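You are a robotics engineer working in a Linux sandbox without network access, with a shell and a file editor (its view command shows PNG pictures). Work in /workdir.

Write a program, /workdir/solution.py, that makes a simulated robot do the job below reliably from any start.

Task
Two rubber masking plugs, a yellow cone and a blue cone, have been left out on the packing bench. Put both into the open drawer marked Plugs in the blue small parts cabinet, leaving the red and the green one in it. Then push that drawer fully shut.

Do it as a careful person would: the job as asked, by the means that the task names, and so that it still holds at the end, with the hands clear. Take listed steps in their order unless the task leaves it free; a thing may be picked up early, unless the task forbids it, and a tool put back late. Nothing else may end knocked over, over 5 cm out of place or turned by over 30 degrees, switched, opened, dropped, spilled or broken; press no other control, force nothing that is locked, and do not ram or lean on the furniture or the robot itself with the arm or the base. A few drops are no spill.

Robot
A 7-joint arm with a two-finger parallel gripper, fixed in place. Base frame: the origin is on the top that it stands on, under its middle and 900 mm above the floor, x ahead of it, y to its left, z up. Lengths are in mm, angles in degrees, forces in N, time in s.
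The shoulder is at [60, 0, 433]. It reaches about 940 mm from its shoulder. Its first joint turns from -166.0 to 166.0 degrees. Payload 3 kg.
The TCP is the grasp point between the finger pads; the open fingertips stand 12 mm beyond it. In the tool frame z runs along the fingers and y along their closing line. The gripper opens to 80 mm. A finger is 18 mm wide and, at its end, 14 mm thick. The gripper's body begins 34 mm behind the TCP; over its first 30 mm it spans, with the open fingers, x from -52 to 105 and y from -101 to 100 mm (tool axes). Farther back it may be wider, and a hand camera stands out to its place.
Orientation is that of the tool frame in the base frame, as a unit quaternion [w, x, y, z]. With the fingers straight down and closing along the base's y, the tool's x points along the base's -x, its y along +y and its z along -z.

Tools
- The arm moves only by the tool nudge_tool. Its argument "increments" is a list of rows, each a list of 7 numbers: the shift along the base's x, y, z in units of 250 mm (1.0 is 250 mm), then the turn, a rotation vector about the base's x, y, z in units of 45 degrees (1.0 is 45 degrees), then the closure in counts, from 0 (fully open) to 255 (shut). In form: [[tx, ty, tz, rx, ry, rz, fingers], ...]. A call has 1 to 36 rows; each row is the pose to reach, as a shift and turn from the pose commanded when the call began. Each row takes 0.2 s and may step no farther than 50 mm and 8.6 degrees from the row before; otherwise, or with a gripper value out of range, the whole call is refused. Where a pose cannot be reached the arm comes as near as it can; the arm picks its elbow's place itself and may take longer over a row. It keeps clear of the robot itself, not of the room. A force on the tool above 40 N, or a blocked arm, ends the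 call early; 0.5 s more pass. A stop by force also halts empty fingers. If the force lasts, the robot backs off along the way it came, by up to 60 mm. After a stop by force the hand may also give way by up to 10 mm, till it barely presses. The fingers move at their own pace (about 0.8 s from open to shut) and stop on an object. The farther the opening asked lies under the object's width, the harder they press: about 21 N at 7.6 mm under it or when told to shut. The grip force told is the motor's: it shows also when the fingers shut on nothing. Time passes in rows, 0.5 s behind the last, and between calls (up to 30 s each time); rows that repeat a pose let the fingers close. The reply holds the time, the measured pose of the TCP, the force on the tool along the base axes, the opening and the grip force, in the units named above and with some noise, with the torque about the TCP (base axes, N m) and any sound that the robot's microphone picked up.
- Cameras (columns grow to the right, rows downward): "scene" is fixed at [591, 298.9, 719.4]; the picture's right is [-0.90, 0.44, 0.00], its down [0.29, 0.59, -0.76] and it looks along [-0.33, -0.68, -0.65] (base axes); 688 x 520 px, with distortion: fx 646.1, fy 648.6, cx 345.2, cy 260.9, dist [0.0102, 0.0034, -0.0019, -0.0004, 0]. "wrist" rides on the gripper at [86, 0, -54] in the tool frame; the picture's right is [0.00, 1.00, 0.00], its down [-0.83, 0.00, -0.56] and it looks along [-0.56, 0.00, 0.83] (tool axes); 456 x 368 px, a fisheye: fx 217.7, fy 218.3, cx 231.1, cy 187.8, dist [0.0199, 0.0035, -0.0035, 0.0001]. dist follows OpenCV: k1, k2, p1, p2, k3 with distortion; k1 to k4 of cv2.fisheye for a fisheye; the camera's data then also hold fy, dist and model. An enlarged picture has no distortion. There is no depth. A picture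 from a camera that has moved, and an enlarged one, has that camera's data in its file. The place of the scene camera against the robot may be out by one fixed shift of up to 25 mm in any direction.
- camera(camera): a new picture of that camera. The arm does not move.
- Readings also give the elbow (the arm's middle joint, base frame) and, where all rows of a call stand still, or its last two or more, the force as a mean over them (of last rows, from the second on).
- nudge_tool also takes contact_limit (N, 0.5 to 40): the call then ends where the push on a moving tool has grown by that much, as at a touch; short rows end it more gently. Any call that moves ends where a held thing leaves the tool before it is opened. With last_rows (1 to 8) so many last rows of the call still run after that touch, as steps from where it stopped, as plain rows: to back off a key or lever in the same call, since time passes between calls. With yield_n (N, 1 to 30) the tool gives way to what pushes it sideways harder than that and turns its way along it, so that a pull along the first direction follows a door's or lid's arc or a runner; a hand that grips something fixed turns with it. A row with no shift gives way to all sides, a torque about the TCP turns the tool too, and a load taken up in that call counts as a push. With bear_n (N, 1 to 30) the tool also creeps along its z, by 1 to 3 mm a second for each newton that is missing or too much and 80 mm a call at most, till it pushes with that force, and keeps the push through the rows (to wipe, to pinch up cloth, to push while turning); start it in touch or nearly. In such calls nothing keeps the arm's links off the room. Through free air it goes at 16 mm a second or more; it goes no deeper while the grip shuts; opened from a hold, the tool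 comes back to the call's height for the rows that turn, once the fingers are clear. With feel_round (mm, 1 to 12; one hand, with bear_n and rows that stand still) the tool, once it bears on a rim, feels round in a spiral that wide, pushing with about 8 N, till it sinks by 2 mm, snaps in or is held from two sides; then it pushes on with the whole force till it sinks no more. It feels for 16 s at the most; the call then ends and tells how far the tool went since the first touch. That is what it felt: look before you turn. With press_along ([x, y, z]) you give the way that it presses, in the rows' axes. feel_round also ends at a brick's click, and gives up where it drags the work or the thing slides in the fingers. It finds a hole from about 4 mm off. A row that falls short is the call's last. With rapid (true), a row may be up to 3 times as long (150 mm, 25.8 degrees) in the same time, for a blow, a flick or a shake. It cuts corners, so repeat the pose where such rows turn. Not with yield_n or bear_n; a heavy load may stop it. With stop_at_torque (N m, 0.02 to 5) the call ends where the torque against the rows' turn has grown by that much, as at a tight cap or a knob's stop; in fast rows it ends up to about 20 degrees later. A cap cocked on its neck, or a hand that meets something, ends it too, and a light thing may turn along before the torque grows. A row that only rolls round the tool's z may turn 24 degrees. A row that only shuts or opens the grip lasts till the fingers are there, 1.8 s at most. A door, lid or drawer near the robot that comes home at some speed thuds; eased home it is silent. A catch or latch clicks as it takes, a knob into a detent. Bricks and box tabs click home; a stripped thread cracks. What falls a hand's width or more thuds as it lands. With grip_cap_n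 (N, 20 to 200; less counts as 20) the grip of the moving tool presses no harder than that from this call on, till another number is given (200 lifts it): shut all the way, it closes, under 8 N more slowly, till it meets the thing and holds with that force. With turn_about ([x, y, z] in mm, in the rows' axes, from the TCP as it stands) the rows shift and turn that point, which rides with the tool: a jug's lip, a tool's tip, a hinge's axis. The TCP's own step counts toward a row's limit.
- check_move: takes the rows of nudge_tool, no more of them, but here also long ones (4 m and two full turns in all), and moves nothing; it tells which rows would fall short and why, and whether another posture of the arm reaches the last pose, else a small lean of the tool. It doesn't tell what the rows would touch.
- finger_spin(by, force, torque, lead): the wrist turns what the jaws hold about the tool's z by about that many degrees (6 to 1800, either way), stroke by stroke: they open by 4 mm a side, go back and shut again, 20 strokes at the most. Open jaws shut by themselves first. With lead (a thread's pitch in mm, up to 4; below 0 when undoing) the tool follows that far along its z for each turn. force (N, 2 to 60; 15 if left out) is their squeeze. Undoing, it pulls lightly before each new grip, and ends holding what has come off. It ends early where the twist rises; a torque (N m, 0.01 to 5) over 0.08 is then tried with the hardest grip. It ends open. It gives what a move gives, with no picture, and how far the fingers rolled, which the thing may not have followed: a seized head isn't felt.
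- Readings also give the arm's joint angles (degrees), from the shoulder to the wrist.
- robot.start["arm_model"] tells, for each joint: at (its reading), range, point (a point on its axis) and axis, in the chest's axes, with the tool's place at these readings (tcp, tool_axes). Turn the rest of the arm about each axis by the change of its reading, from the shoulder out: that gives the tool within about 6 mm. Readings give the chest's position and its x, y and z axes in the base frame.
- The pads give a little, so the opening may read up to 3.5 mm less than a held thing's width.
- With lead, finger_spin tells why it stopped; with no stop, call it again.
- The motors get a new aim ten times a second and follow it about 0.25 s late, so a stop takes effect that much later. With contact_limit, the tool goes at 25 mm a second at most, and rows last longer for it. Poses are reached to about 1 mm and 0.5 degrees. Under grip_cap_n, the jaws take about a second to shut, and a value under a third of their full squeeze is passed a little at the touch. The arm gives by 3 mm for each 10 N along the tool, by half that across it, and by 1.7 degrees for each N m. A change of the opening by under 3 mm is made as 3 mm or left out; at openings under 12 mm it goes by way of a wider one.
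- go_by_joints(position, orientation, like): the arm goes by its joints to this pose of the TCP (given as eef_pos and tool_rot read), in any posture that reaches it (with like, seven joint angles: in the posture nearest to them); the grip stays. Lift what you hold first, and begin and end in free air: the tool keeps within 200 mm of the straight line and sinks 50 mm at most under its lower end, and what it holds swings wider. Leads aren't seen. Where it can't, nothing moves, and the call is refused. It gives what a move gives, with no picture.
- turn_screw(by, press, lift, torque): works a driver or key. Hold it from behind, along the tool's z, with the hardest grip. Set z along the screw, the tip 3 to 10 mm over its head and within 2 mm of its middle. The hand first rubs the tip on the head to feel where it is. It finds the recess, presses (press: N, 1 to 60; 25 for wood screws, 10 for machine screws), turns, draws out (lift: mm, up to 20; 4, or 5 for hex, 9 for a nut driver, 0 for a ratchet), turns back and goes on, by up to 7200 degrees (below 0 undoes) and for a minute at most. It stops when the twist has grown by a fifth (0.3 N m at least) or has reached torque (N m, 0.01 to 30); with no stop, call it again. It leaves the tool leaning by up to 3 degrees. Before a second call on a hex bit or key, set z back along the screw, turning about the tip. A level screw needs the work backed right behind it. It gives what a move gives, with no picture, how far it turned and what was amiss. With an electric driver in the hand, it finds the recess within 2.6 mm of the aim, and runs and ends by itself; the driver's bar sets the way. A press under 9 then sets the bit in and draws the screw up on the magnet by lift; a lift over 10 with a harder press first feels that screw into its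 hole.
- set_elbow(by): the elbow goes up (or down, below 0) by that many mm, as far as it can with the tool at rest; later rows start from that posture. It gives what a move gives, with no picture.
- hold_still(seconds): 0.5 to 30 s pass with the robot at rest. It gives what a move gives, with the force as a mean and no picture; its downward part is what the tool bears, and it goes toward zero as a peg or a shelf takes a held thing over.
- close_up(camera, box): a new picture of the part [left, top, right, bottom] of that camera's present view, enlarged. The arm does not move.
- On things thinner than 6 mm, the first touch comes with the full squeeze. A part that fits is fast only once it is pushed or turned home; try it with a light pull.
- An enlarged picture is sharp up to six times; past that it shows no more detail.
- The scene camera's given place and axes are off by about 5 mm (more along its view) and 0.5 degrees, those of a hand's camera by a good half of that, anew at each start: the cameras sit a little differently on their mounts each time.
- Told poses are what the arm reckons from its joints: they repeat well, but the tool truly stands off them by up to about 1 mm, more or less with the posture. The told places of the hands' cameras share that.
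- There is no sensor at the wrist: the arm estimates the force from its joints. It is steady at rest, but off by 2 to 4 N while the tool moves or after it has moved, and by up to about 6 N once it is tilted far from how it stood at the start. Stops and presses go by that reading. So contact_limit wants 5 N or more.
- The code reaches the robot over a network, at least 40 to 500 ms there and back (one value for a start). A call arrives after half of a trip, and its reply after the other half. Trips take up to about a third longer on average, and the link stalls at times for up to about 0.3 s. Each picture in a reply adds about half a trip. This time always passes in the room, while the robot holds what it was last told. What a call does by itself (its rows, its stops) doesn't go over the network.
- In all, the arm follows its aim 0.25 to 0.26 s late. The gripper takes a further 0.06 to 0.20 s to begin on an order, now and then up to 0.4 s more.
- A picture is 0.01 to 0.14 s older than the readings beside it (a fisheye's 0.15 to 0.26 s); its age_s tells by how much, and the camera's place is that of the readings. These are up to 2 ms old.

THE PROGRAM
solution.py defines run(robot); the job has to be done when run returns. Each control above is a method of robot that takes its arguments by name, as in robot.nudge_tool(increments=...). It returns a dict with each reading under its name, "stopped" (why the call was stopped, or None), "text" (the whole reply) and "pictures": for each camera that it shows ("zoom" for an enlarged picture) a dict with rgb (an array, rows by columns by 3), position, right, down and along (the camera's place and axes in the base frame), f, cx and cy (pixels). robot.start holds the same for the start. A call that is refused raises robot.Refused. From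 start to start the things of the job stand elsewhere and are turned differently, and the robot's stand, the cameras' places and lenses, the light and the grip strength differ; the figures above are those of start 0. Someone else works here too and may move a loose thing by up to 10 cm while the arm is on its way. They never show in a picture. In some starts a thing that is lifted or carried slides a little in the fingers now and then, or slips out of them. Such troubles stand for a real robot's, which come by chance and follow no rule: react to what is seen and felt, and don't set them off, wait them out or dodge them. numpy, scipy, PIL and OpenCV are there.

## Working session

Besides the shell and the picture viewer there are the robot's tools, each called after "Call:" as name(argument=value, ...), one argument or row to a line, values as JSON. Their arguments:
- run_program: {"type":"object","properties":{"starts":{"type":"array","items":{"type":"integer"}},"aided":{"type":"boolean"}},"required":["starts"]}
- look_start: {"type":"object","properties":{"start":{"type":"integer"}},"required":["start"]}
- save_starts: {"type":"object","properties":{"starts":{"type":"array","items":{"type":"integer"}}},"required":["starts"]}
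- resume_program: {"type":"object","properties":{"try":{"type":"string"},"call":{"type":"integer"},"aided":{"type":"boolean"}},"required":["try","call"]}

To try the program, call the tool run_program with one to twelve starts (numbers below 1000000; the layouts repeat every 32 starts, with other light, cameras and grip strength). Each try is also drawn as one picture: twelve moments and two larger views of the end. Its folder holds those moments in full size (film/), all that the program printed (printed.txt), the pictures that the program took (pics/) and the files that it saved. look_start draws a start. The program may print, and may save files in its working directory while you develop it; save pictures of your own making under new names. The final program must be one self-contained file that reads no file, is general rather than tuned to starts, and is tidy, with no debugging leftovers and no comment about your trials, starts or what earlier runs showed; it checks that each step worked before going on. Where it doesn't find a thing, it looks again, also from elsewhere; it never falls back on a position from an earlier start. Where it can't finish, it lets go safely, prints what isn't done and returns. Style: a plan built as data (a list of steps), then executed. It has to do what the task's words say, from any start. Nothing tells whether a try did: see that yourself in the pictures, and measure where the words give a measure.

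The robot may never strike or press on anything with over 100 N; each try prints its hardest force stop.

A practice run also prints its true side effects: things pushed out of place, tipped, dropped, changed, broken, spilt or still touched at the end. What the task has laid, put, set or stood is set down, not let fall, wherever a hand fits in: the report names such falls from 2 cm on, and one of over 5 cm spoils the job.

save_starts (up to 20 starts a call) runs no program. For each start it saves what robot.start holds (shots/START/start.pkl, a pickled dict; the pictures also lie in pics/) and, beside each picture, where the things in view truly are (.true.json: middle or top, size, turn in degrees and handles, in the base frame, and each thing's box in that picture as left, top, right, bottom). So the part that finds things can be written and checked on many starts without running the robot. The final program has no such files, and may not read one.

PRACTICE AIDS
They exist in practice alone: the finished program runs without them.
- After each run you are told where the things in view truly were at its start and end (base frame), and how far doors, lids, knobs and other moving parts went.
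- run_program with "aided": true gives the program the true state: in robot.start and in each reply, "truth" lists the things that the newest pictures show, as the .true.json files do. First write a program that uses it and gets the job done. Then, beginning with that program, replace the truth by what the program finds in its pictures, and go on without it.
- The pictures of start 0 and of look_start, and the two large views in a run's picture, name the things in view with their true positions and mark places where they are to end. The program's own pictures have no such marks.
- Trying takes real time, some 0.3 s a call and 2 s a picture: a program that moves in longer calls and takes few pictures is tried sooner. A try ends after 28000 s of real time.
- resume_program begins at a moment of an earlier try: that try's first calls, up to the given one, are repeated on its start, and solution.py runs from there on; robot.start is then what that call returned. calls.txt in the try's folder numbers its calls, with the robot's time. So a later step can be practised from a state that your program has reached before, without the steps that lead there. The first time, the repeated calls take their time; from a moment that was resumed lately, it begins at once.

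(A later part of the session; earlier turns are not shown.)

```bash
cd /workdir; cat src/10_head.py src/20_arm.py
```

```text
"""Put the yellow and the blue masking plug into the open Plugs drawer and shut it.

Lengths are in mm, angles in degrees. The cabinet frame has its origin on the bench under the middle of the
Plugs drawer, in the plane of the shut fronts: u runs along the fronts, v out of them, z up.
"""
from contextlib import suppress
from dataclasses import dataclass, replace
from functools import cached_property

import cv2
import numpy as np
from scipy.ndimage import map_coordinates
from scipy.optimize import least_squares
from scipy.sparse.csgraph import dijkstra
from scipy.spatial.transform import Rotation

# Shapes of the cabinet and of the plugs.
COLUMN, ROW, CABINET_TOP, CABINET_DEPTH = 163.0, 86.0, 362.0, 200.0
PANEL_HALF, PANEL_FOOT, PANEL_TOP, PANEL_THICK = 80.0, 14.0, 92.0, 4.0
WALL_IN, WALL_OUT, WALL_TOP = 54.5, 58.5, 72.0
DRAWER_FLOOR, DRAWER_LENGTH, DRAWER_TRAVEL = 21.0, 185.0, 152.0
BAR_OUT, BAR_Z, BAR_HALF, BAR_RADIUS = 32.0, 39.0, 35.0, 5.0
PLUG_HEIGHT, PLUG_FOOT, PLUG_TIP = 26.0, 11.0, 8.0
UP = np.array([0.0, 0.0, 1.0])
RANDOM = np.random.default_rng(0)


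class Unfinished(Exception):
    """A part of the job cannot be done."""


class Setback(Exception):
    """An attempt went wrong; the step can be tried again."""


def unit(v):
    v = np.asarray(v, float)
    return v / np.maximum(np.linalg.norm(v, axis=-1, keepdims=True), 1e-9)


def heading(degrees):
    a = np.radians(degrees)
    return np.stack([np.cos(a), np.sin(a), np.zeros_like(a)], -1)


def tool_axes(yaw, pitch=0.0, roll=0.0):
    """Fingers down with the camera toward yaw; pitch leans the hand to the camera's side, roll across it."""
    yaw, pitch, roll = np.broadcast_arrays(yaw, pitch, roll)
    angles = np.stack([yaw, pitch, roll + 180.0], -1)
    return Rotation.from_euler('ZYX', angles.reshape(-1, 3), degrees=True).as_matrix().reshape(yaw.shape + (3, 3))


def grid(*axes):
    return np.stack(np.meshgrid(*axes, indexing='ij'), -1).reshape(-1, len(axes)).astype(float)


@dataclass(frozen=True)
class Frame:
    """A place on the bench and a turn about the vertical."""
    x: float
    y: float
    yaw: float

    @cached_property
    def axes(self):
        return np.array([heading(self.yaw), heading(self.yaw + 90), UP]).T

    def to_base(self, p):
        return np.asarray(p, float) @ self.axes.T + [self.x, self.y, 0]

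    def local(self, p):
        return (np.asarray(p, float) - [self.x, self.y, 0]) @ self.axes


@dataclass(frozen=True)
class Cabinet(Frame):
    slide: float

    def holds(self, p):
        u, v, _ = self.local(p)
        return abs(u) < WALL_IN and self.slide - DRAWER_LENGTH < v < self.slide - PANEL_THICK


@dataclass(frozen=True)
class Block(Frame):
    """The box round a thing that is not part of the job."""
    length: float
    width: float
    top: float

    @property
    def box(self):
        return (-self.length / 2, -self.width / 2, -50), (self.length / 2, self.width / 2, self.top)


@dataclass(frozen=True)
class Plug:
    """The middle of a plug and the direction from its foot to its tip."""
    centre: np.ndarray
    axis: np.ndarray

    @property
    def lying(self):
        return abs(self.axis[2]) < 0.7

    def rims(self):
        a = unit(np.cross(self.axis, [0.6, 0.64, 0.48]))
        ring = heading(np.arange(0, 360, 15))[:, :2] @ np.array([a, np.cross(self.axis, a)])
        half = self.axis * PLUG_HEIGHT / 2
        return self.centre + np.vstack([ring * PLUG_FOOT - half, ring * PLUG_TIP + half])

    def balls(self):
        return np.array([[*(self.centre + self.axis * t), r] for t, r in ((-5, 11.0), (0, 10.0), (6, 9.5))])


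# ---------------------------------------------------------------- the arm and what it can run into

LINKS = [(0, 333, 0), (0, 0, -90), (0, 316, 90), (82.5, 0, 90), (-82.5, 384, -90), (0, 0, 90), (88, 0, 90)]
JOINT_SIGN = np.array([1, 1, 1, -1, 1, -1, 1.0])
JOINT_ZERO = np.array([0, 0, 0, 0, 0, 180, 45.0])
JOINT_LOW = np.array([-157, -92, -140, 30, -152, -26, -197.0])
JOINT_HIGH = np.array([157, 92, 140, 170, 152, 130, 108.0])
MOUNT = np.array([60.0, 0.0, 100.0])
PLATE = ((-206, -136, 69), (146, 216, 101))
COLUMN_AXIS = np.float32([(60, 0, 170), (60, 0, 350)])
TOOL = np.array([[-.70711, -.70711, 0, 0], [.70711, -.70711, 0, 0], [0, 0, 1, 207], [0, 0, 0, 1]])
LINK_BALLS = {
    2: [(0, 0, 30, 58), (0, 0, 75, 55), (0, -120, 0, 58), (0, -170, 0, 58)],
    3: [(0, 0, -60, 55), (0, 0, -100, 60), (82, 58, 0, 54), (82, 20, 0, 55)],
    4: [(0, 0, 20, 55), (0, 0, 58, 54), (-82, 95, 0, 58), (-82, 60, 0, 55)],
    5: [(0, 0, -220, 58), (0, 45, -180, 45), (0, 75, -140, 32), (0, 85, -100, 30), (0, 92, -60, 32),
        (0, 50, 0, 52), (0, 82, 0, 48)],
    6: [(0, 0, 9, 50), (45, 0, 0, 47), (88, 35, 0, 45), (88, 0, 0, 45), (88, -25, 0, 45), (88, 50, 0, 38)],
}
UPPER_ARM, BEYOND, WRIST = slice(0, 4), slice(4, None), slice(15, None)


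def hand_balls():
    """Balls (x, y, z, radius) that fill the hand, its camera and the last link, in the tool frame."""
    lens = grid([-11, 11], [-11, 11], [-11, 11]) @ Rotation.from_euler('y', -34, degrees=True).as_matrix().T
    return np.vstack([
        grid([0], np.linspace(-81, 81, 13), [-54, -74, -93], [19]),
        grid([-12.7, 12.7], np.linspace(-96, 96, 19), [-39], [5]),
        grid([-12.7, 12.7], [-96, 96], [-51, -63, -75, -87], [5]),
        grid([0], [55, 72, 88], [-112], [14]),
        grid([-49], [-12, 0, 12], [-51, -65, -80], [4]),
        grid([-39], [0], [-58, -73], [13]),
        np.c_[lens + [93, 0, -69], np.full(8, 3.0)],
        [(93, 0, -69, 15), (70, 0, -79, 8), (55, 0, -85, 8), (40, 0, -90, 8), (0, 0, -105, 33), (0, 0, -140, 46)],
        grid([-12, 12], [-55, -76], [-130], [20]),
        np.c_[heading(np.arange(0, 360, 30))[:, :2] * 35, np.full(12, -117.0), np.full(12, 10.0)],
    ])


HAND_BALLS = hand_balls()
FINGER_BALLS = np.vstack([grid([-6.5, 6.5], [2.5, 11.5], [9.5, 3, -3], [2.5]), grid([0], [7], [5], [7]),
                          grid([-5, 5], [14], [-10], [5]), grid([-5, 5], [17.5], [-17], [5]),
                          grid([-5, 5], [19.5], [-24, -30], [5.5])])


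def finger_balls(*openings):
    one = np.vstack([FINGER_BALLS + [0, opening / 2, 0, 0] for opening in openings])
    return np.vstack([one, one * [1, -1, 1, 1]])


def link_frames(q):
    """Frames of the seven links and of the tool, for joint readings of shape (n, 7)."""
    t = np.radians(np.atleast_2d(q) * JOINT_SIGN + JOINT_ZERO)
    frame = np.eye(4)
    frame[:3, 3] = MOUNT
    frames = []
    for (a, d, twist), c, s in zip(LINKS, np.cos(t).T, np.sin(t).T):
        ca, sa = np.cos(np.radians(twist)), np.sin(np.radians(twist))
        step = np.zeros((len(t), 4, 4))
        step[:, 0, 0], step[:, 0, 1], step[:, 0, 3], step[:, 3, 3] = c, -s, a, 1
        step[:, 1, 0], step[:, 1, 1], step[:, 1, 2], step[:, 1, 3] = s * ca, c * ca, -sa, -d * sa
        step[:, 2, 0], step[:, 2, 1], step[:, 2, 2], step[:, 2, 3] = s * sa, c * sa, ca, d * ca
        frame = frame @ step
        frames.append(frame)
    return np.stack(frames + [frame @ TOOL], 1)


def tool_pose(q):
    tool = link_frames(q)[:, 7]
    return tool[:, :3, 3], tool[:, :3, :3]


def solve_joints(q, p, R, rounds, keep_third=False):
    """Least joint motion from q to the poses p, R. Returns the joints and whether they reach in range."""
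    q = np.array(q, float)
    for left in range(rounds, -1, -1):
        frames = link_frames(q)
        tool = frames[:, 7]
        turn = Rotation.from_matrix(R @ tool[:, :3, :3].transpose(0, 2, 1)).as_rotvec()
        error = np.c_[(p - tool[:, :3, 3]) / 400, turn]
        if not left:
            break
        axis = frames[:, :7, :3, 2] * JOINT_SIGN[:, None]
        jacobian = np.concatenate([np.cross(axis, tool[:, None, :3, 3] - frames[:, :7, :3, 3]) / 400, axis], 2)
        if keep_third:
            jacobian[:, 2] = 0
        gram = jacobian.transpose(0, 2, 1) @ jacobian + 1e-4 * np.eye(6)
        step = np.degrees(jacobian @ np.linalg.solve(gram, error[..., None]))[..., 0]
        q += step / np.maximum(1, np.abs(step).max(1, keepdims=True) / 25)
    if keep_third:
        q[:, 6] = (q[:, 6] + 225) % 360 - 225
    return q, (np.abs(error).max(1) < 2e-3) & (joint_room(q) > 0)


def joint_room(q):
    return np.minimum(q - JOINT_LOW, JOINT_HIGH - q).min(-1)


def postures(p, R, elbows=(-65, -45, -25, -10, 0, 10, 25, 45, 65)):
    """Joint angles that reach each pose, for several places of the elbow, and the pose that each belongs to."""
    pose, third = grid(np.arange(len(p)), elbows).T
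    pose = pose.astype(int)
    wrist = p[pose] - 207 * R[pose, :, 2] - MOUNT
    bearing = np.degrees(np.arctan2(wrist[:, 1], wrist[:, 0]))
    q = np.tile([0, 20, 0, 140, 0, 35, 0.0], (len(pose), 1))
    q[:, 0], q[:, 2] = bearing - third, third
    q[:, 6] = (bearing - np.degrees(np.arctan2(-R[pose, 0, 1], R[pose, 1, 1])) + 225) % 360 - 225
    q, ok = solve_joints(q, p[pose], R[pose], 22, keep_third=True)
    return q[ok], pose[ok]


def box_distance(points, low, high):
    low, high = np.asarray(low, np.float32), np.asarray(high, np.float32)
    x, y, z = (np.abs(points[..., k] - (low[k] + high[k]) / 2) - (high[k] - low[k]) / 2 for k in range(3))
    inside = np.minimum(np.maximum(np.maximum(x, y), z), 0)
    return np.sqrt(np.maximum(x, 0) ** 2 + np.maximum(y, 0) ** 2 + np.maximum(z, 0) ** 2) + inside


def post_distance(points, x, y, radius, top):
    side = np.hypot(points[..., 0] - x, points[..., 1] - y) - radius
    above = points[..., 2] - top
    return np.hypot(np.maximum(side, 0), np.maximum(above, 0)) + np.minimum(np.maximum(side, above), 0)


def stand_distance(points, berth=0):
    """Distance to the robot's own plate, pedestal and mast, and to the space that it keeps free round its column."""
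    column = np.linalg.norm(points - np.clip(points, *COLUMN_AXIS), axis=-1) - 100 - berth
    return np.minimum.reduce([box_distance(points, *PLATE), box_distance(points, (-95, -95, 100), (80, 95, 190)),
                              post_distance(points, 0, 0, 105, 70), post_distance(points, -165, 175, 30, 1500),
                              post_distance(points, 60, 0, 72, 240), column]) - 4


def drawer_boxes(slide):
    """Panel, walls and floor of the open drawer."""
    back, inner = slide - DRAWER_LENGTH, slide - PANEL_THICK
    return [((-PANEL_HALF, inner, PANEL_FOOT), (PANEL_HALF, slide, PANEL_TOP)),
            ((-WALL_OUT, inner - 4, 16), (WALL_OUT, inner, WALL_TOP)),
            ((-WALL_OUT, back, 16), (-WALL_IN, inner, WALL_TOP)), ((WALL_IN, back, 16), (WALL_OUT, inner, WALL_TOP))]


def handle_boxes(slide):
    low, high, end = BAR_Z - BAR_RADIUS, BAR_Z + BAR_RADIUS, BAR_HALF + BAR_RADIUS
    bar = slide + BAR_OUT
    return [((-end + 4, bar - BAR_RADIUS, low), (end - 4, bar + BAR_RADIUS, high)),
            ((-end, slide, low), (BAR_RADIUS - BAR_HALF, bar, high)),
            ((BAR_HALF - BAR_RADIUS, slide, low), (end, bar, high))]


@dataclass(frozen=True)
class Room:
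    """What the arm has to stay clear of, with the openings that its fingers take and the plug that they hold."""
    cabinet: Cabinet
    clutter: tuple = ()
    plugs: tuple = ()
    openings: tuple = (80.0,)
    load: Plug = None
    handle: bool = True

    def distance(self, points):
        points = np.asarray(points, np.float32)
        slide = self.cabinet.slide
        local = self.cabinet.local(points).astype(np.float32)
        boxes = [((-900, -CABINET_DEPTH, 0), (900, 0, CABINET_TOP)), ((-900, -900, 0), (900, -CABINET_DEPTH, 2000))]
        boxes += drawer_boxes(slide) + (handle_boxes(slide) if self.handle else [])
        parts = [box_distance(local, *box) for box in boxes]
        column = np.round(local[..., 0] / COLUMN)
        row = np.clip(np.round((local[..., 2] - BAR_Z) / ROW), column == 0, 3)
        nearest = local - np.stack([column * COLUMN, 0 * row, row * ROW + BAR_Z], -1)
        parts.append(box_distance(nearest, (-BAR_HALF, 0, 0), (BAR_HALF, BAR_OUT, 0)) - BAR_RADIUS)
        parts += [box_distance(np.float32(block.local(points)), *block.box) for block in self.clutter]
        for plug in self.plugs:
            parts += [np.linalg.norm(points - np.float32(b[:3]), axis=-1) - b[3] for b in plug.balls()]
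        return np.minimum.reduce(parts)

    def hand_clearance(self, p, R):
        """Gap round the hand at each pose. It counts for more at the fingers and at the stand, which is well known."""
        groups = [HAND_BALLS, finger_balls(*self.openings)] + ([self.load.balls()] if self.load else [])
        balls = np.vstack(groups)
        part = np.repeat(np.arange(len(groups)), [len(group) for group in groups])
        berth = 9 * (np.abs(balls[:, 1]) > 80)  # The robot keeps the ends of its hand farther from its column.
        gaps = [np.zeros(0)]
        for k in range(0, len(p), 400):
            points = np.float32(p[k:k + 400, None] + balls[:, :3] @ R[k:k + 400].transpose(0, 2, 1))
            stand = stand_distance(points, berth) - balls[:, 3]
            gap = np.minimum(self.distance(points) - balls[:, 3] + 3 * (part > 0), np.minimum(5 * stand, stand + 5))
            bench = (points[..., 2] - balls[:, 3]) * np.where(part == 1, 8, 1) + 99 * (part == 2)
            gaps.append(np.minimum(gap, bench).min(1))
        return np.concatenate(gaps)

    def arm_clearance(self, q):
        """Gap round the links for each posture, less a reserve for the elbow's drift."""
        frames = link_frames(q)
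        radii = np.concatenate([np.array(b)[:, 3] for b in LINK_BALLS.values()])
        points = np.concatenate([frames[:, k - 1, None, :3, 3] + np.array(b)[:, :3] @ frames[:, k - 1, :3, :3].mT
                                 for k, b in LINK_BALLS.items()], 1)
        outer = (np.minimum(self.distance(points), points[..., 2]) - radii).min(1)
        stand = (stand_distance(points[:, BEYOND]) - radii[BEYOND]).min(1)
        apart = np.linalg.norm(points[:, WRIST, None] - points[:, None, UPPER_ARM], axis=-1)
        own = (apart - radii[WRIST, None] - radii[UPPER_ARM]).min((1, 2))
        return 0.85 * np.minimum.reduce([outer, stand, own]) - 2.5

    def clearance(self, q):
        return np.minimum(self.arm_clearance(q), self.hand_clearance(*tool_pose(q)))
```

```bash
cd /workdir; cat src/30_plan.py src/40_robot.py src/50_view.py
```

```text
# ---------------------------------------------------------------- finding ways for the arm

ROOMY, TRAVEL_GAP, TRAVEL_HEIGHT = 25.0, 18.0, 100.0


@dataclass(frozen=True)
class Way:
    """Postures to go through by the joints, then those that lead on into a tight place, with their tool poses."""
    room: Room
    route: np.ndarray
    q: np.ndarray
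    p: np.ndarray
    R: np.ndarray
    gap: float
    merit: float
    choice: int


def way_out(room, q, straight=0.0):
    """Small steps from a tight posture to a roomy one, the first mm straight up. Gives postures and their gaps."""
    shifts = unit(np.vstack([UP, *(UP + lean * heading(room.cabinet.yaw + np.arange(0, 360, 45))
                                   for lean in (0.4, 1.2, 5))]))
    paths, cost, gaps = q[None, None], np.zeros(1), room.clearance(q[None])[:, None]
    for _ in range(90):
        p, R = tool_pose(paths[:, -1])
        if gaps[0, -1] >= ROOMY and p[0, 2] >= TRAVEL_HEIGHT:
            return paths[0], gaps[0]
        step = np.clip(gaps[0, -1] + 3, 1.5, 14)
        shift = np.vstack([shifts, shifts[RANDOM.integers(len(shifts), size=45)]])
        turn = np.vstack([0 * shifts, unit(RANDOM.normal(size=(45, 3))) * step * 0.3])
        beam, move = grid(np.arange(len(p)), np.arange(1 if straight > 0 else len(shift))).astype(int).T
        straight -= step
        target = p[beam] + step * shift[move]
        q, ok = solve_joints(paths[beam, -1], target,
                             Rotation.from_rotvec(turn[move], degrees=True).as_matrix() @ R[beam], 3)
        gap = room.clearance(q)
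        total = (cost[beam] + step * (3 * np.exp(-gap / 4) + 0.1 * (1 - shift[move, 2]))
                 + 0.4 * np.linalg.norm(turn[move], axis=1) + 2 * np.exp(-joint_room(q) / 3))
        keep = np.argsort(total - np.minimum(gap, ROOMY + 3) - 0.2 * target[:, 2])
        keep = keep[(ok & (gap > min(gaps[0, 0], 0) - 3))[keep]][:5]
        if not len(keep):
            break
        paths = np.concatenate([paths[beam[keep]], q[keep, None]], 1)
        cost, gaps = total[keep], np.c_[gaps[beam[keep]], gap[keep]]
    return paths[0], np.r_[gaps[0], -np.inf]


def waypoints(room, ends):
    """Roomy postures over the bench, and some close to the ends of the route."""
    u, v, z, yaw, pitch = RANDOM.uniform([-300, 150, 120, 0, -35], [100, 300, 460, 360, 35], (260, 5)).T
    spread, _ = postures(room.cabinet.to_base(np.c_[u, v, z]), tool_axes(yaw, pitch), (-30, 0, 30))
    close = np.repeat(ends, 200, 0) + RANDOM.normal(size=(400, 7)) * [15, 10, 15, 8, 20, 12, 30]
    close = close[(joint_room(close) > 0) & (tool_pose(close)[0][:, 2] > TRAVEL_HEIGHT)]
    spread, close = (RANDOM.permutation(q[room.clearance(q) > ROOMY]) for q in (spread, close))
    return np.vstack([spread[:280], close[:80]])


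def joint_line_free(room, a, b):
    """Whether a move by the joints keeps its distance, its height and, with a load, stays over the bench."""
    q = np.linspace(a, b, 2 + int(np.abs(b - a).max() / 3))
    _, v, z = room.cabinet.local(tool_pose(q)[0]).T
    if z.min() < min(TRAVEL_HEIGHT, z[0], z[-1]) - 10 or (room.load and v.max() > max(330, v[0], v[-1])):
        return False
    gap = room.clearance(q)
    return gap.min() >= min(TRAVEL_GAP, gap[0] - 1, gap[-1] - 1)


def find_route(room, start, goal):
    """Postures that lead from start to goal by free joint moves, or None. A load is carried low."""
    if joint_line_free(room, start, goal):
        return goal[None]
    nodes = np.vstack([start, goal, waypoints(room, [start, goal])])
    p = tool_pose(nodes)[0]
    length = np.abs(nodes[:, None] - nodes).max(2) + 0.25 * np.linalg.norm(p[:, None] - p, axis=2) + 20
    if room.load:
        length += 0.25 * (p[:, None, 2] + p[:, 2])
    free = set()
    for _ in range(400):
        before = dijkstra(length, indices=1, return_predecessors=True)[1]
        if before[0] < 0:
            break
        chain = [0]
        while chain[-1] != 1:
            chain.append(before[chain[-1]])
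        for a, b in zip(chain, chain[1:]):
            if (a, b) not in free and not joint_line_free(room, nodes[a], nodes[b]):
                length[a, b] = length[b, a] = 0
                break
            free.add((a, b))
        else:
            return nodes[chain[1:]]
    return None


def gap_worth(gap, enough):
    """What a gap is worth: much while it is tight, little once it is enough."""
    return np.minimum(gap, enough) + 1.5 * np.minimum(gap - 6, 0) + 4 * np.minimum(gap, 0) + 0.02 * np.minimum(gap, 40)


def posture_cost(q, near):
    return 0.02 * np.abs(q - near).max(1) + 4 * np.exp(-joint_room(q) / 6) + 0.02 * np.abs(q[:, 2])


def rank_poses(room, p, R, cost, enough, near, hand=True, most=350):
    """Postures for the most promising poses, best first. Also gives the pose, gap and merit of each."""
    hand = room.hand_clearance(p, R) if hand else np.full(len(p), enough)
    short = np.argsort(cost - gap_worth(hand, enough))[:most]
    q, pose = postures(p[short], R[short])
    pose = short[pose]
    gap = np.minimum(hand[pose], room.arm_clearance(q))
    merit = gap_worth(gap, enough) - cost[pose] - posture_cost(q, near)
    order = np.argsort(-merit)
    return q[order], pose[order], gap[order], merit[order]


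def find_way(room, start, ranked, least, straight=0.0):
    """The way to the best of the ranked postures that can be reached with a gap of least all along, or None."""
    tried, best = [], None
    for q, pose, gap, merit in zip(*ranked):
        if len(tried) >= 10 or (best and merit < best.merit + 1):
            break
        if gap < least or any(np.abs(q - other).max() < 12 for other in tried):
            continue
        tried.append(q)
        path, gaps = way_out(room, q, straight)
        if gaps.min() < least:
            continue
        merit -= max(0, gap_worth(min(gap, gaps[0]), 8) - gap_worth(gaps.min(), 99)) + 0.2 * np.exp(-gaps / 4).sum()
        route = None if best and best.merit > merit else find_route(room, start, path[-1])
        if route is not None:
            best = Way(room, route, path[::-1], *tool_pose(path[::-1]), min(gap, gaps.min()), merit, pose)
    return best


# ---------------------------------------------------------------- driving the robot

TOUCH = 8.0
SIDESTEPS = [size * way for size in (1.5, 3, 5) for way in (*heading(np.arange(0, 360, 90)), UP)]


def counts(opening):
    return int(round(255 * (1 - opening / 80)))


class Arm:
    """The robot's controls in terms of poses. It keeps the trail by which it entered a tight place."""

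    def __init__(self, robot):
        self.robot, self.reading, self.opening, self.trail = robot, robot.start, 80.0, []

    @property
    def p(self):
        return np.array(self.reading['eef_pos'], float)

    @property
    def R(self):
        return Rotation.from_quat(self.reading['tool_rot'], scalar_first=True).as_matrix()

    @property
    def q(self):
        return np.array(self.reading['joint angles'], float)

    @property
    def force(self):
        return np.array(self.reading['force'], float)

    @property
    def width(self):
        return self.reading['grip_width']

    @property
    def holding(self):
        return self.opening == 0 and 9 < self.width < 32

    def rows(self, p, R):
        shift = (np.asarray(p) - self.p) / 250
        turn = Rotation.from_matrix(np.asarray(R) @ self.R.T).as_rotvec(degrees=True) / 45
        return np.c_[shift, turn, np.full(len(shift), counts(self.opening))].tolist()

    def follow(self, p, R, **limits):
        """Move the tool through poses that lie close together. Tells whether nothing stopped it."""
        for k in range(0, len(p), 30):
            self.reading = self.robot.nudge_tool(increments=self.rows(p[k:k + 30], R[k:k + 30]), **limits)
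            if self.reading['stopped'] or 'out of reach' in self.reading['text']:
                return False
        return True

    def near(self, p, within=4.0):
        return np.linalg.norm(self.p - p) < within

    def nearest(self, p):
        return int(np.argmin(np.linalg.norm(np.asarray(p) - self.p, axis=1)))

    def sidestep(self, p, R, steps):
        """The first of the steps that brings the poses clear of the robot's own body, or None."""
        for step in steps:
            if 'short' not in self.robot.check_move(increments=self.rows(p + step, R))['text']:
                return step
        return None

    def move(self, p, step=20.0, **limits):
        line = np.linspace(self.p, p, 2 + int(np.linalg.norm(p - self.p) / step))[1:]
        return self.follow(line, [self.R] * len(line), **limits)

    def grip(self, *openings):
        """Take the jaws through these openings, with the arm at rest."""
        if openings != (self.opening,):
            self.opening = openings[-1]
            rows = [[0, 0, 0, 0, 0, 0, counts(opening)] for opening in openings + openings[-1:] * 2]
            self.reading = self.robot.nudge_tool(increments=rows)

    def close(self):
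        """Shut the jaws gently, so that a finger slides the plug to the middle rather than tipping it."""
        self.grip(*np.arange(self.opening - 4, 18, -4), 0.0)

    def swing(self, q, splits=2):
        """One move by the joints. Where the robot finds no way, it is made in two parts."""
        p, R = tool_pose(q)
        orientation = Rotation.from_matrix(R[0]).as_quat(scalar_first=True)
        try:
            self.reading = self.robot.go_by_joints(position=p[0].tolist(), orientation=orientation.tolist(),
                                                   like=q.tolist())
        except self.robot.Refused:
            if not splits:
                raise
            self.swing((2 * self.q + q) / 3, splits - 1)
            self.swing(q, splits - 1)
        if self.reading['stopped']:
            raise Setback(f"a move was stopped ({self.reading['stopped']})")

    def travel(self, route):
        """Go through postures by the joints, in parts so short that the tool keeps to the planned line."""
        for goal in route:
            for q in np.linspace(self.q, goal, 2 + int(np.abs(goal - self.q)[:6].max() / 50))[1:]:
                self.swing(q)

    def feel(self, room, p, R):
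        """Feel along a few poses, if the links stay clear. Tells how many of them the tool has passed."""
        q = self.q[None]
        for pose in zip(p, R):
            q, _ = solve_joints(q, *pose, 3)
            if room.arm_clearance(q)[0] < -5.5:
                raise Setback('the arm has drifted into a posture that leaves no room')
        poses = [(self.p, self.R), *zip(p, R)]
        free = self.follow(p, R, contact_limit=TOUCH)
        passed = len(p) if free else min(self.nearest([pose[0] for pose in poses]), len(p) - 1)
        self.trail += poses[:passed]
        return passed

    def enter(self, room, p, R):
        """Feel along poses into a tight place, stepping aside for the robot's body. Tells whether it got there."""
        done = 0
        while done < len(p):
            end = min(done + 8, len(p))
            done += self.feel(room, p[done:end], R[done:end])
            if done < end:
                part = slice(done, done + 3)
                final = self.reading['stopped'] or self.near(p[-1])
                aside = None if final else self.sidestep(p[part], R[part], SIDESTEPS[:9])
                if (aside is None or not self.move(self.p + aside, contact_limit=TOUCH)
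                        or self.feel(room, p[part] + aside, R[part]) < len(p[part])):
                    return self.near(p[-1])
                done += 3
        return True

    def leave(self):
        """Go back along the trail."""
        for _ in range(8):
            if not self.trail:
                return
            p, R = map(np.array, zip(*self.trail[::-1]))
            if self.follow(p, R):
                self.trail = []
                continue
            p, R = p[self.nearest(p):], R[self.nearest(p):]
            aside = self.sidestep(p[:6], R[:6], SIDESTEPS)
            if aside is None:
                self.trail = list(zip(p[:0:-1], R[:0:-1]))
            else:
                self.trail = list(zip((p + aside)[::-1], R[::-1]))
                self.move(self.p + aside)
        raise Unfinished('the hand cannot get back out')


# ---------------------------------------------------------------- pictures

def behind_box(eye, points, low, high):
    """Whether the box hides each point from the eye."""
    span = points - eye + 1e-9
    a, b = (np.array(low) - eye) / span, (np.array(high) - eye) / span
    enter, leave = np.minimum(a, b).max(-1), np.maximum(a, b).min(-1)
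    return (enter < leave) & (leave > 0) & (enter < 1 - 5 / np.linalg.norm(span, axis=-1))


def sample(image, pixels):
    return map_coordinates(image, np.moveaxis(pixels[..., ::-1], -1, 0), order=1)


@dataclass(frozen=True)
class View:
    """A picture with its camera's place and, for the hand's camera, the tool's pose and the opening."""
    picture: dict
    eye: np.ndarray
    axes: np.ndarray
    hand: tuple = None

    @classmethod
    def of(cls, picture, hand=None):
        axes = Rotation.from_matrix([picture['right'], picture['down'], picture['along']]).as_matrix()
        return cls(picture, np.array(picture['position'], float), axes, hand)

    def remounted(self, mount):
        """The view with its camera shifted and turned along its own axes."""
        turn = Rotation.from_rotvec(mount[3:], degrees=True).as_matrix()
        return replace(self, eye=self.eye + mount[:3] @ self.axes, axes=turn @ self.axes)

    @property
    def lens(self):
        p = self.picture
        return np.array([p['f'], p.get('fy', p['f'])]), np.array([p['cx'], p['cy']]), p.get('model') == 'fisheye'

    def stretch(self, radius):
        k = self.picture.get('dist', (0, 0))
        return 1 + k[0] * radius ** 2 + k[1] * radius ** 4 + (k[2] * radius ** 6 if self.lens[2] else 0)

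    def project(self, points):
        focal, middle, fisheye = self.lens
        c = (points - self.eye) @ self.axes.T
        side = np.hypot(c[..., 0], c[..., 1]) + 1e-9
        angle = np.arctan2(side, c[..., 2])
        radius = np.minimum(angle, 1.5) if fisheye else np.tan(np.minimum(angle, 1.2))
        return c[..., :2] * (radius * self.stretch(radius) / side)[..., None] * focal + middle

    def rays(self, pixels):
        focal, middle, fisheye = self.lens
        flat = (pixels - middle) / focal
        radius = seen = np.linalg.norm(flat, axis=-1, keepdims=True) + 1e-9
        for _ in range(4):
            radius = seen / self.stretch(radius)
        angle = radius if fisheye else np.arctan(radius)
        return np.concatenate([flat / seen * np.sin(angle), np.cos(angle)], -1) @ self.axes

    def on_level(self, pixels, z):
        rays = self.rays(pixels)
        return self.eye + rays * (z - self.eye[2]) / np.minimum(rays[..., 2:], -1e-3)

    def shows(self, points, room):
        """Whether each point is in the picture and not hidden by the robot, the cabinet or the clutter."""
        pixels, (_, middle, fisheye) = self.project(points), self.lens
        size = np.array(self.picture['rgb'].shape[1::-1])
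        seen = ((pixels > 2) & (pixels < size - 3)).all(-1)
        if fisheye:
            seen &= np.linalg.norm(pixels - middle, axis=-1) < 0.51 * size[0]
        body = [((-900, -900, PANEL_TOP), (900, 0, CABINET_TOP)), ((-900, -900, 0), (-WALL_OUT, 0, CABINET_TOP)),
                ((WALL_OUT, -900, 0), (900, 0, CABINET_TOP))]
        blinds = [(lambda x: x, [PLATE, ((-95, -75, 100), (130, 75, 480))]),
                  (room.cabinet.local, body + drawer_boxes(room.cabinet.slide))]
        blinds += [(block.local, [block.box]) for block in room.clutter]
        if self.hand:
            p, R, half = self.hand[0], self.hand[1], self.hand[2] / 2
            blinds.append((lambda x: (x - p) @ R, [((-26, -104, -120), (24, 104, -31)),
                                                   ((-12, half - 3, -34), (12, half + 27, 14)),
                                                   ((-12, -half - 27, -34), (12, 3 - half, 14))]))
        for into, boxes in blinds:
            eye, ends = into(self.eye), into(points)
            for box in boxes:
                seen &= ~behind_box(eye, ends, *box)
        return seen

    def logs(self, blur):
        return np.log(cv2.GaussianBlur(self.picture['rgb'].astype(np.float32), (0, 0), blur) + 4)

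    def tints(self, room):
        """Red and blue against green for each pixel, as logarithms, less those of the bench."""
        logs = self.logs(0.8)
        tints = logs[..., ::2] - logs[..., 1:2]
        bench = room.cabinet.to_base(grid(np.arange(-400, 150, 10), np.arange(50, 340, 10), [0]))
        x, y = self.project(bench[self.shows(bench, room)]).astype(int).T
        tints -= np.median(tints[y, x] if len(x) > 30 else tints.reshape(-1, 2), 0)
        return tints[..., 0], tints[..., 1]
```

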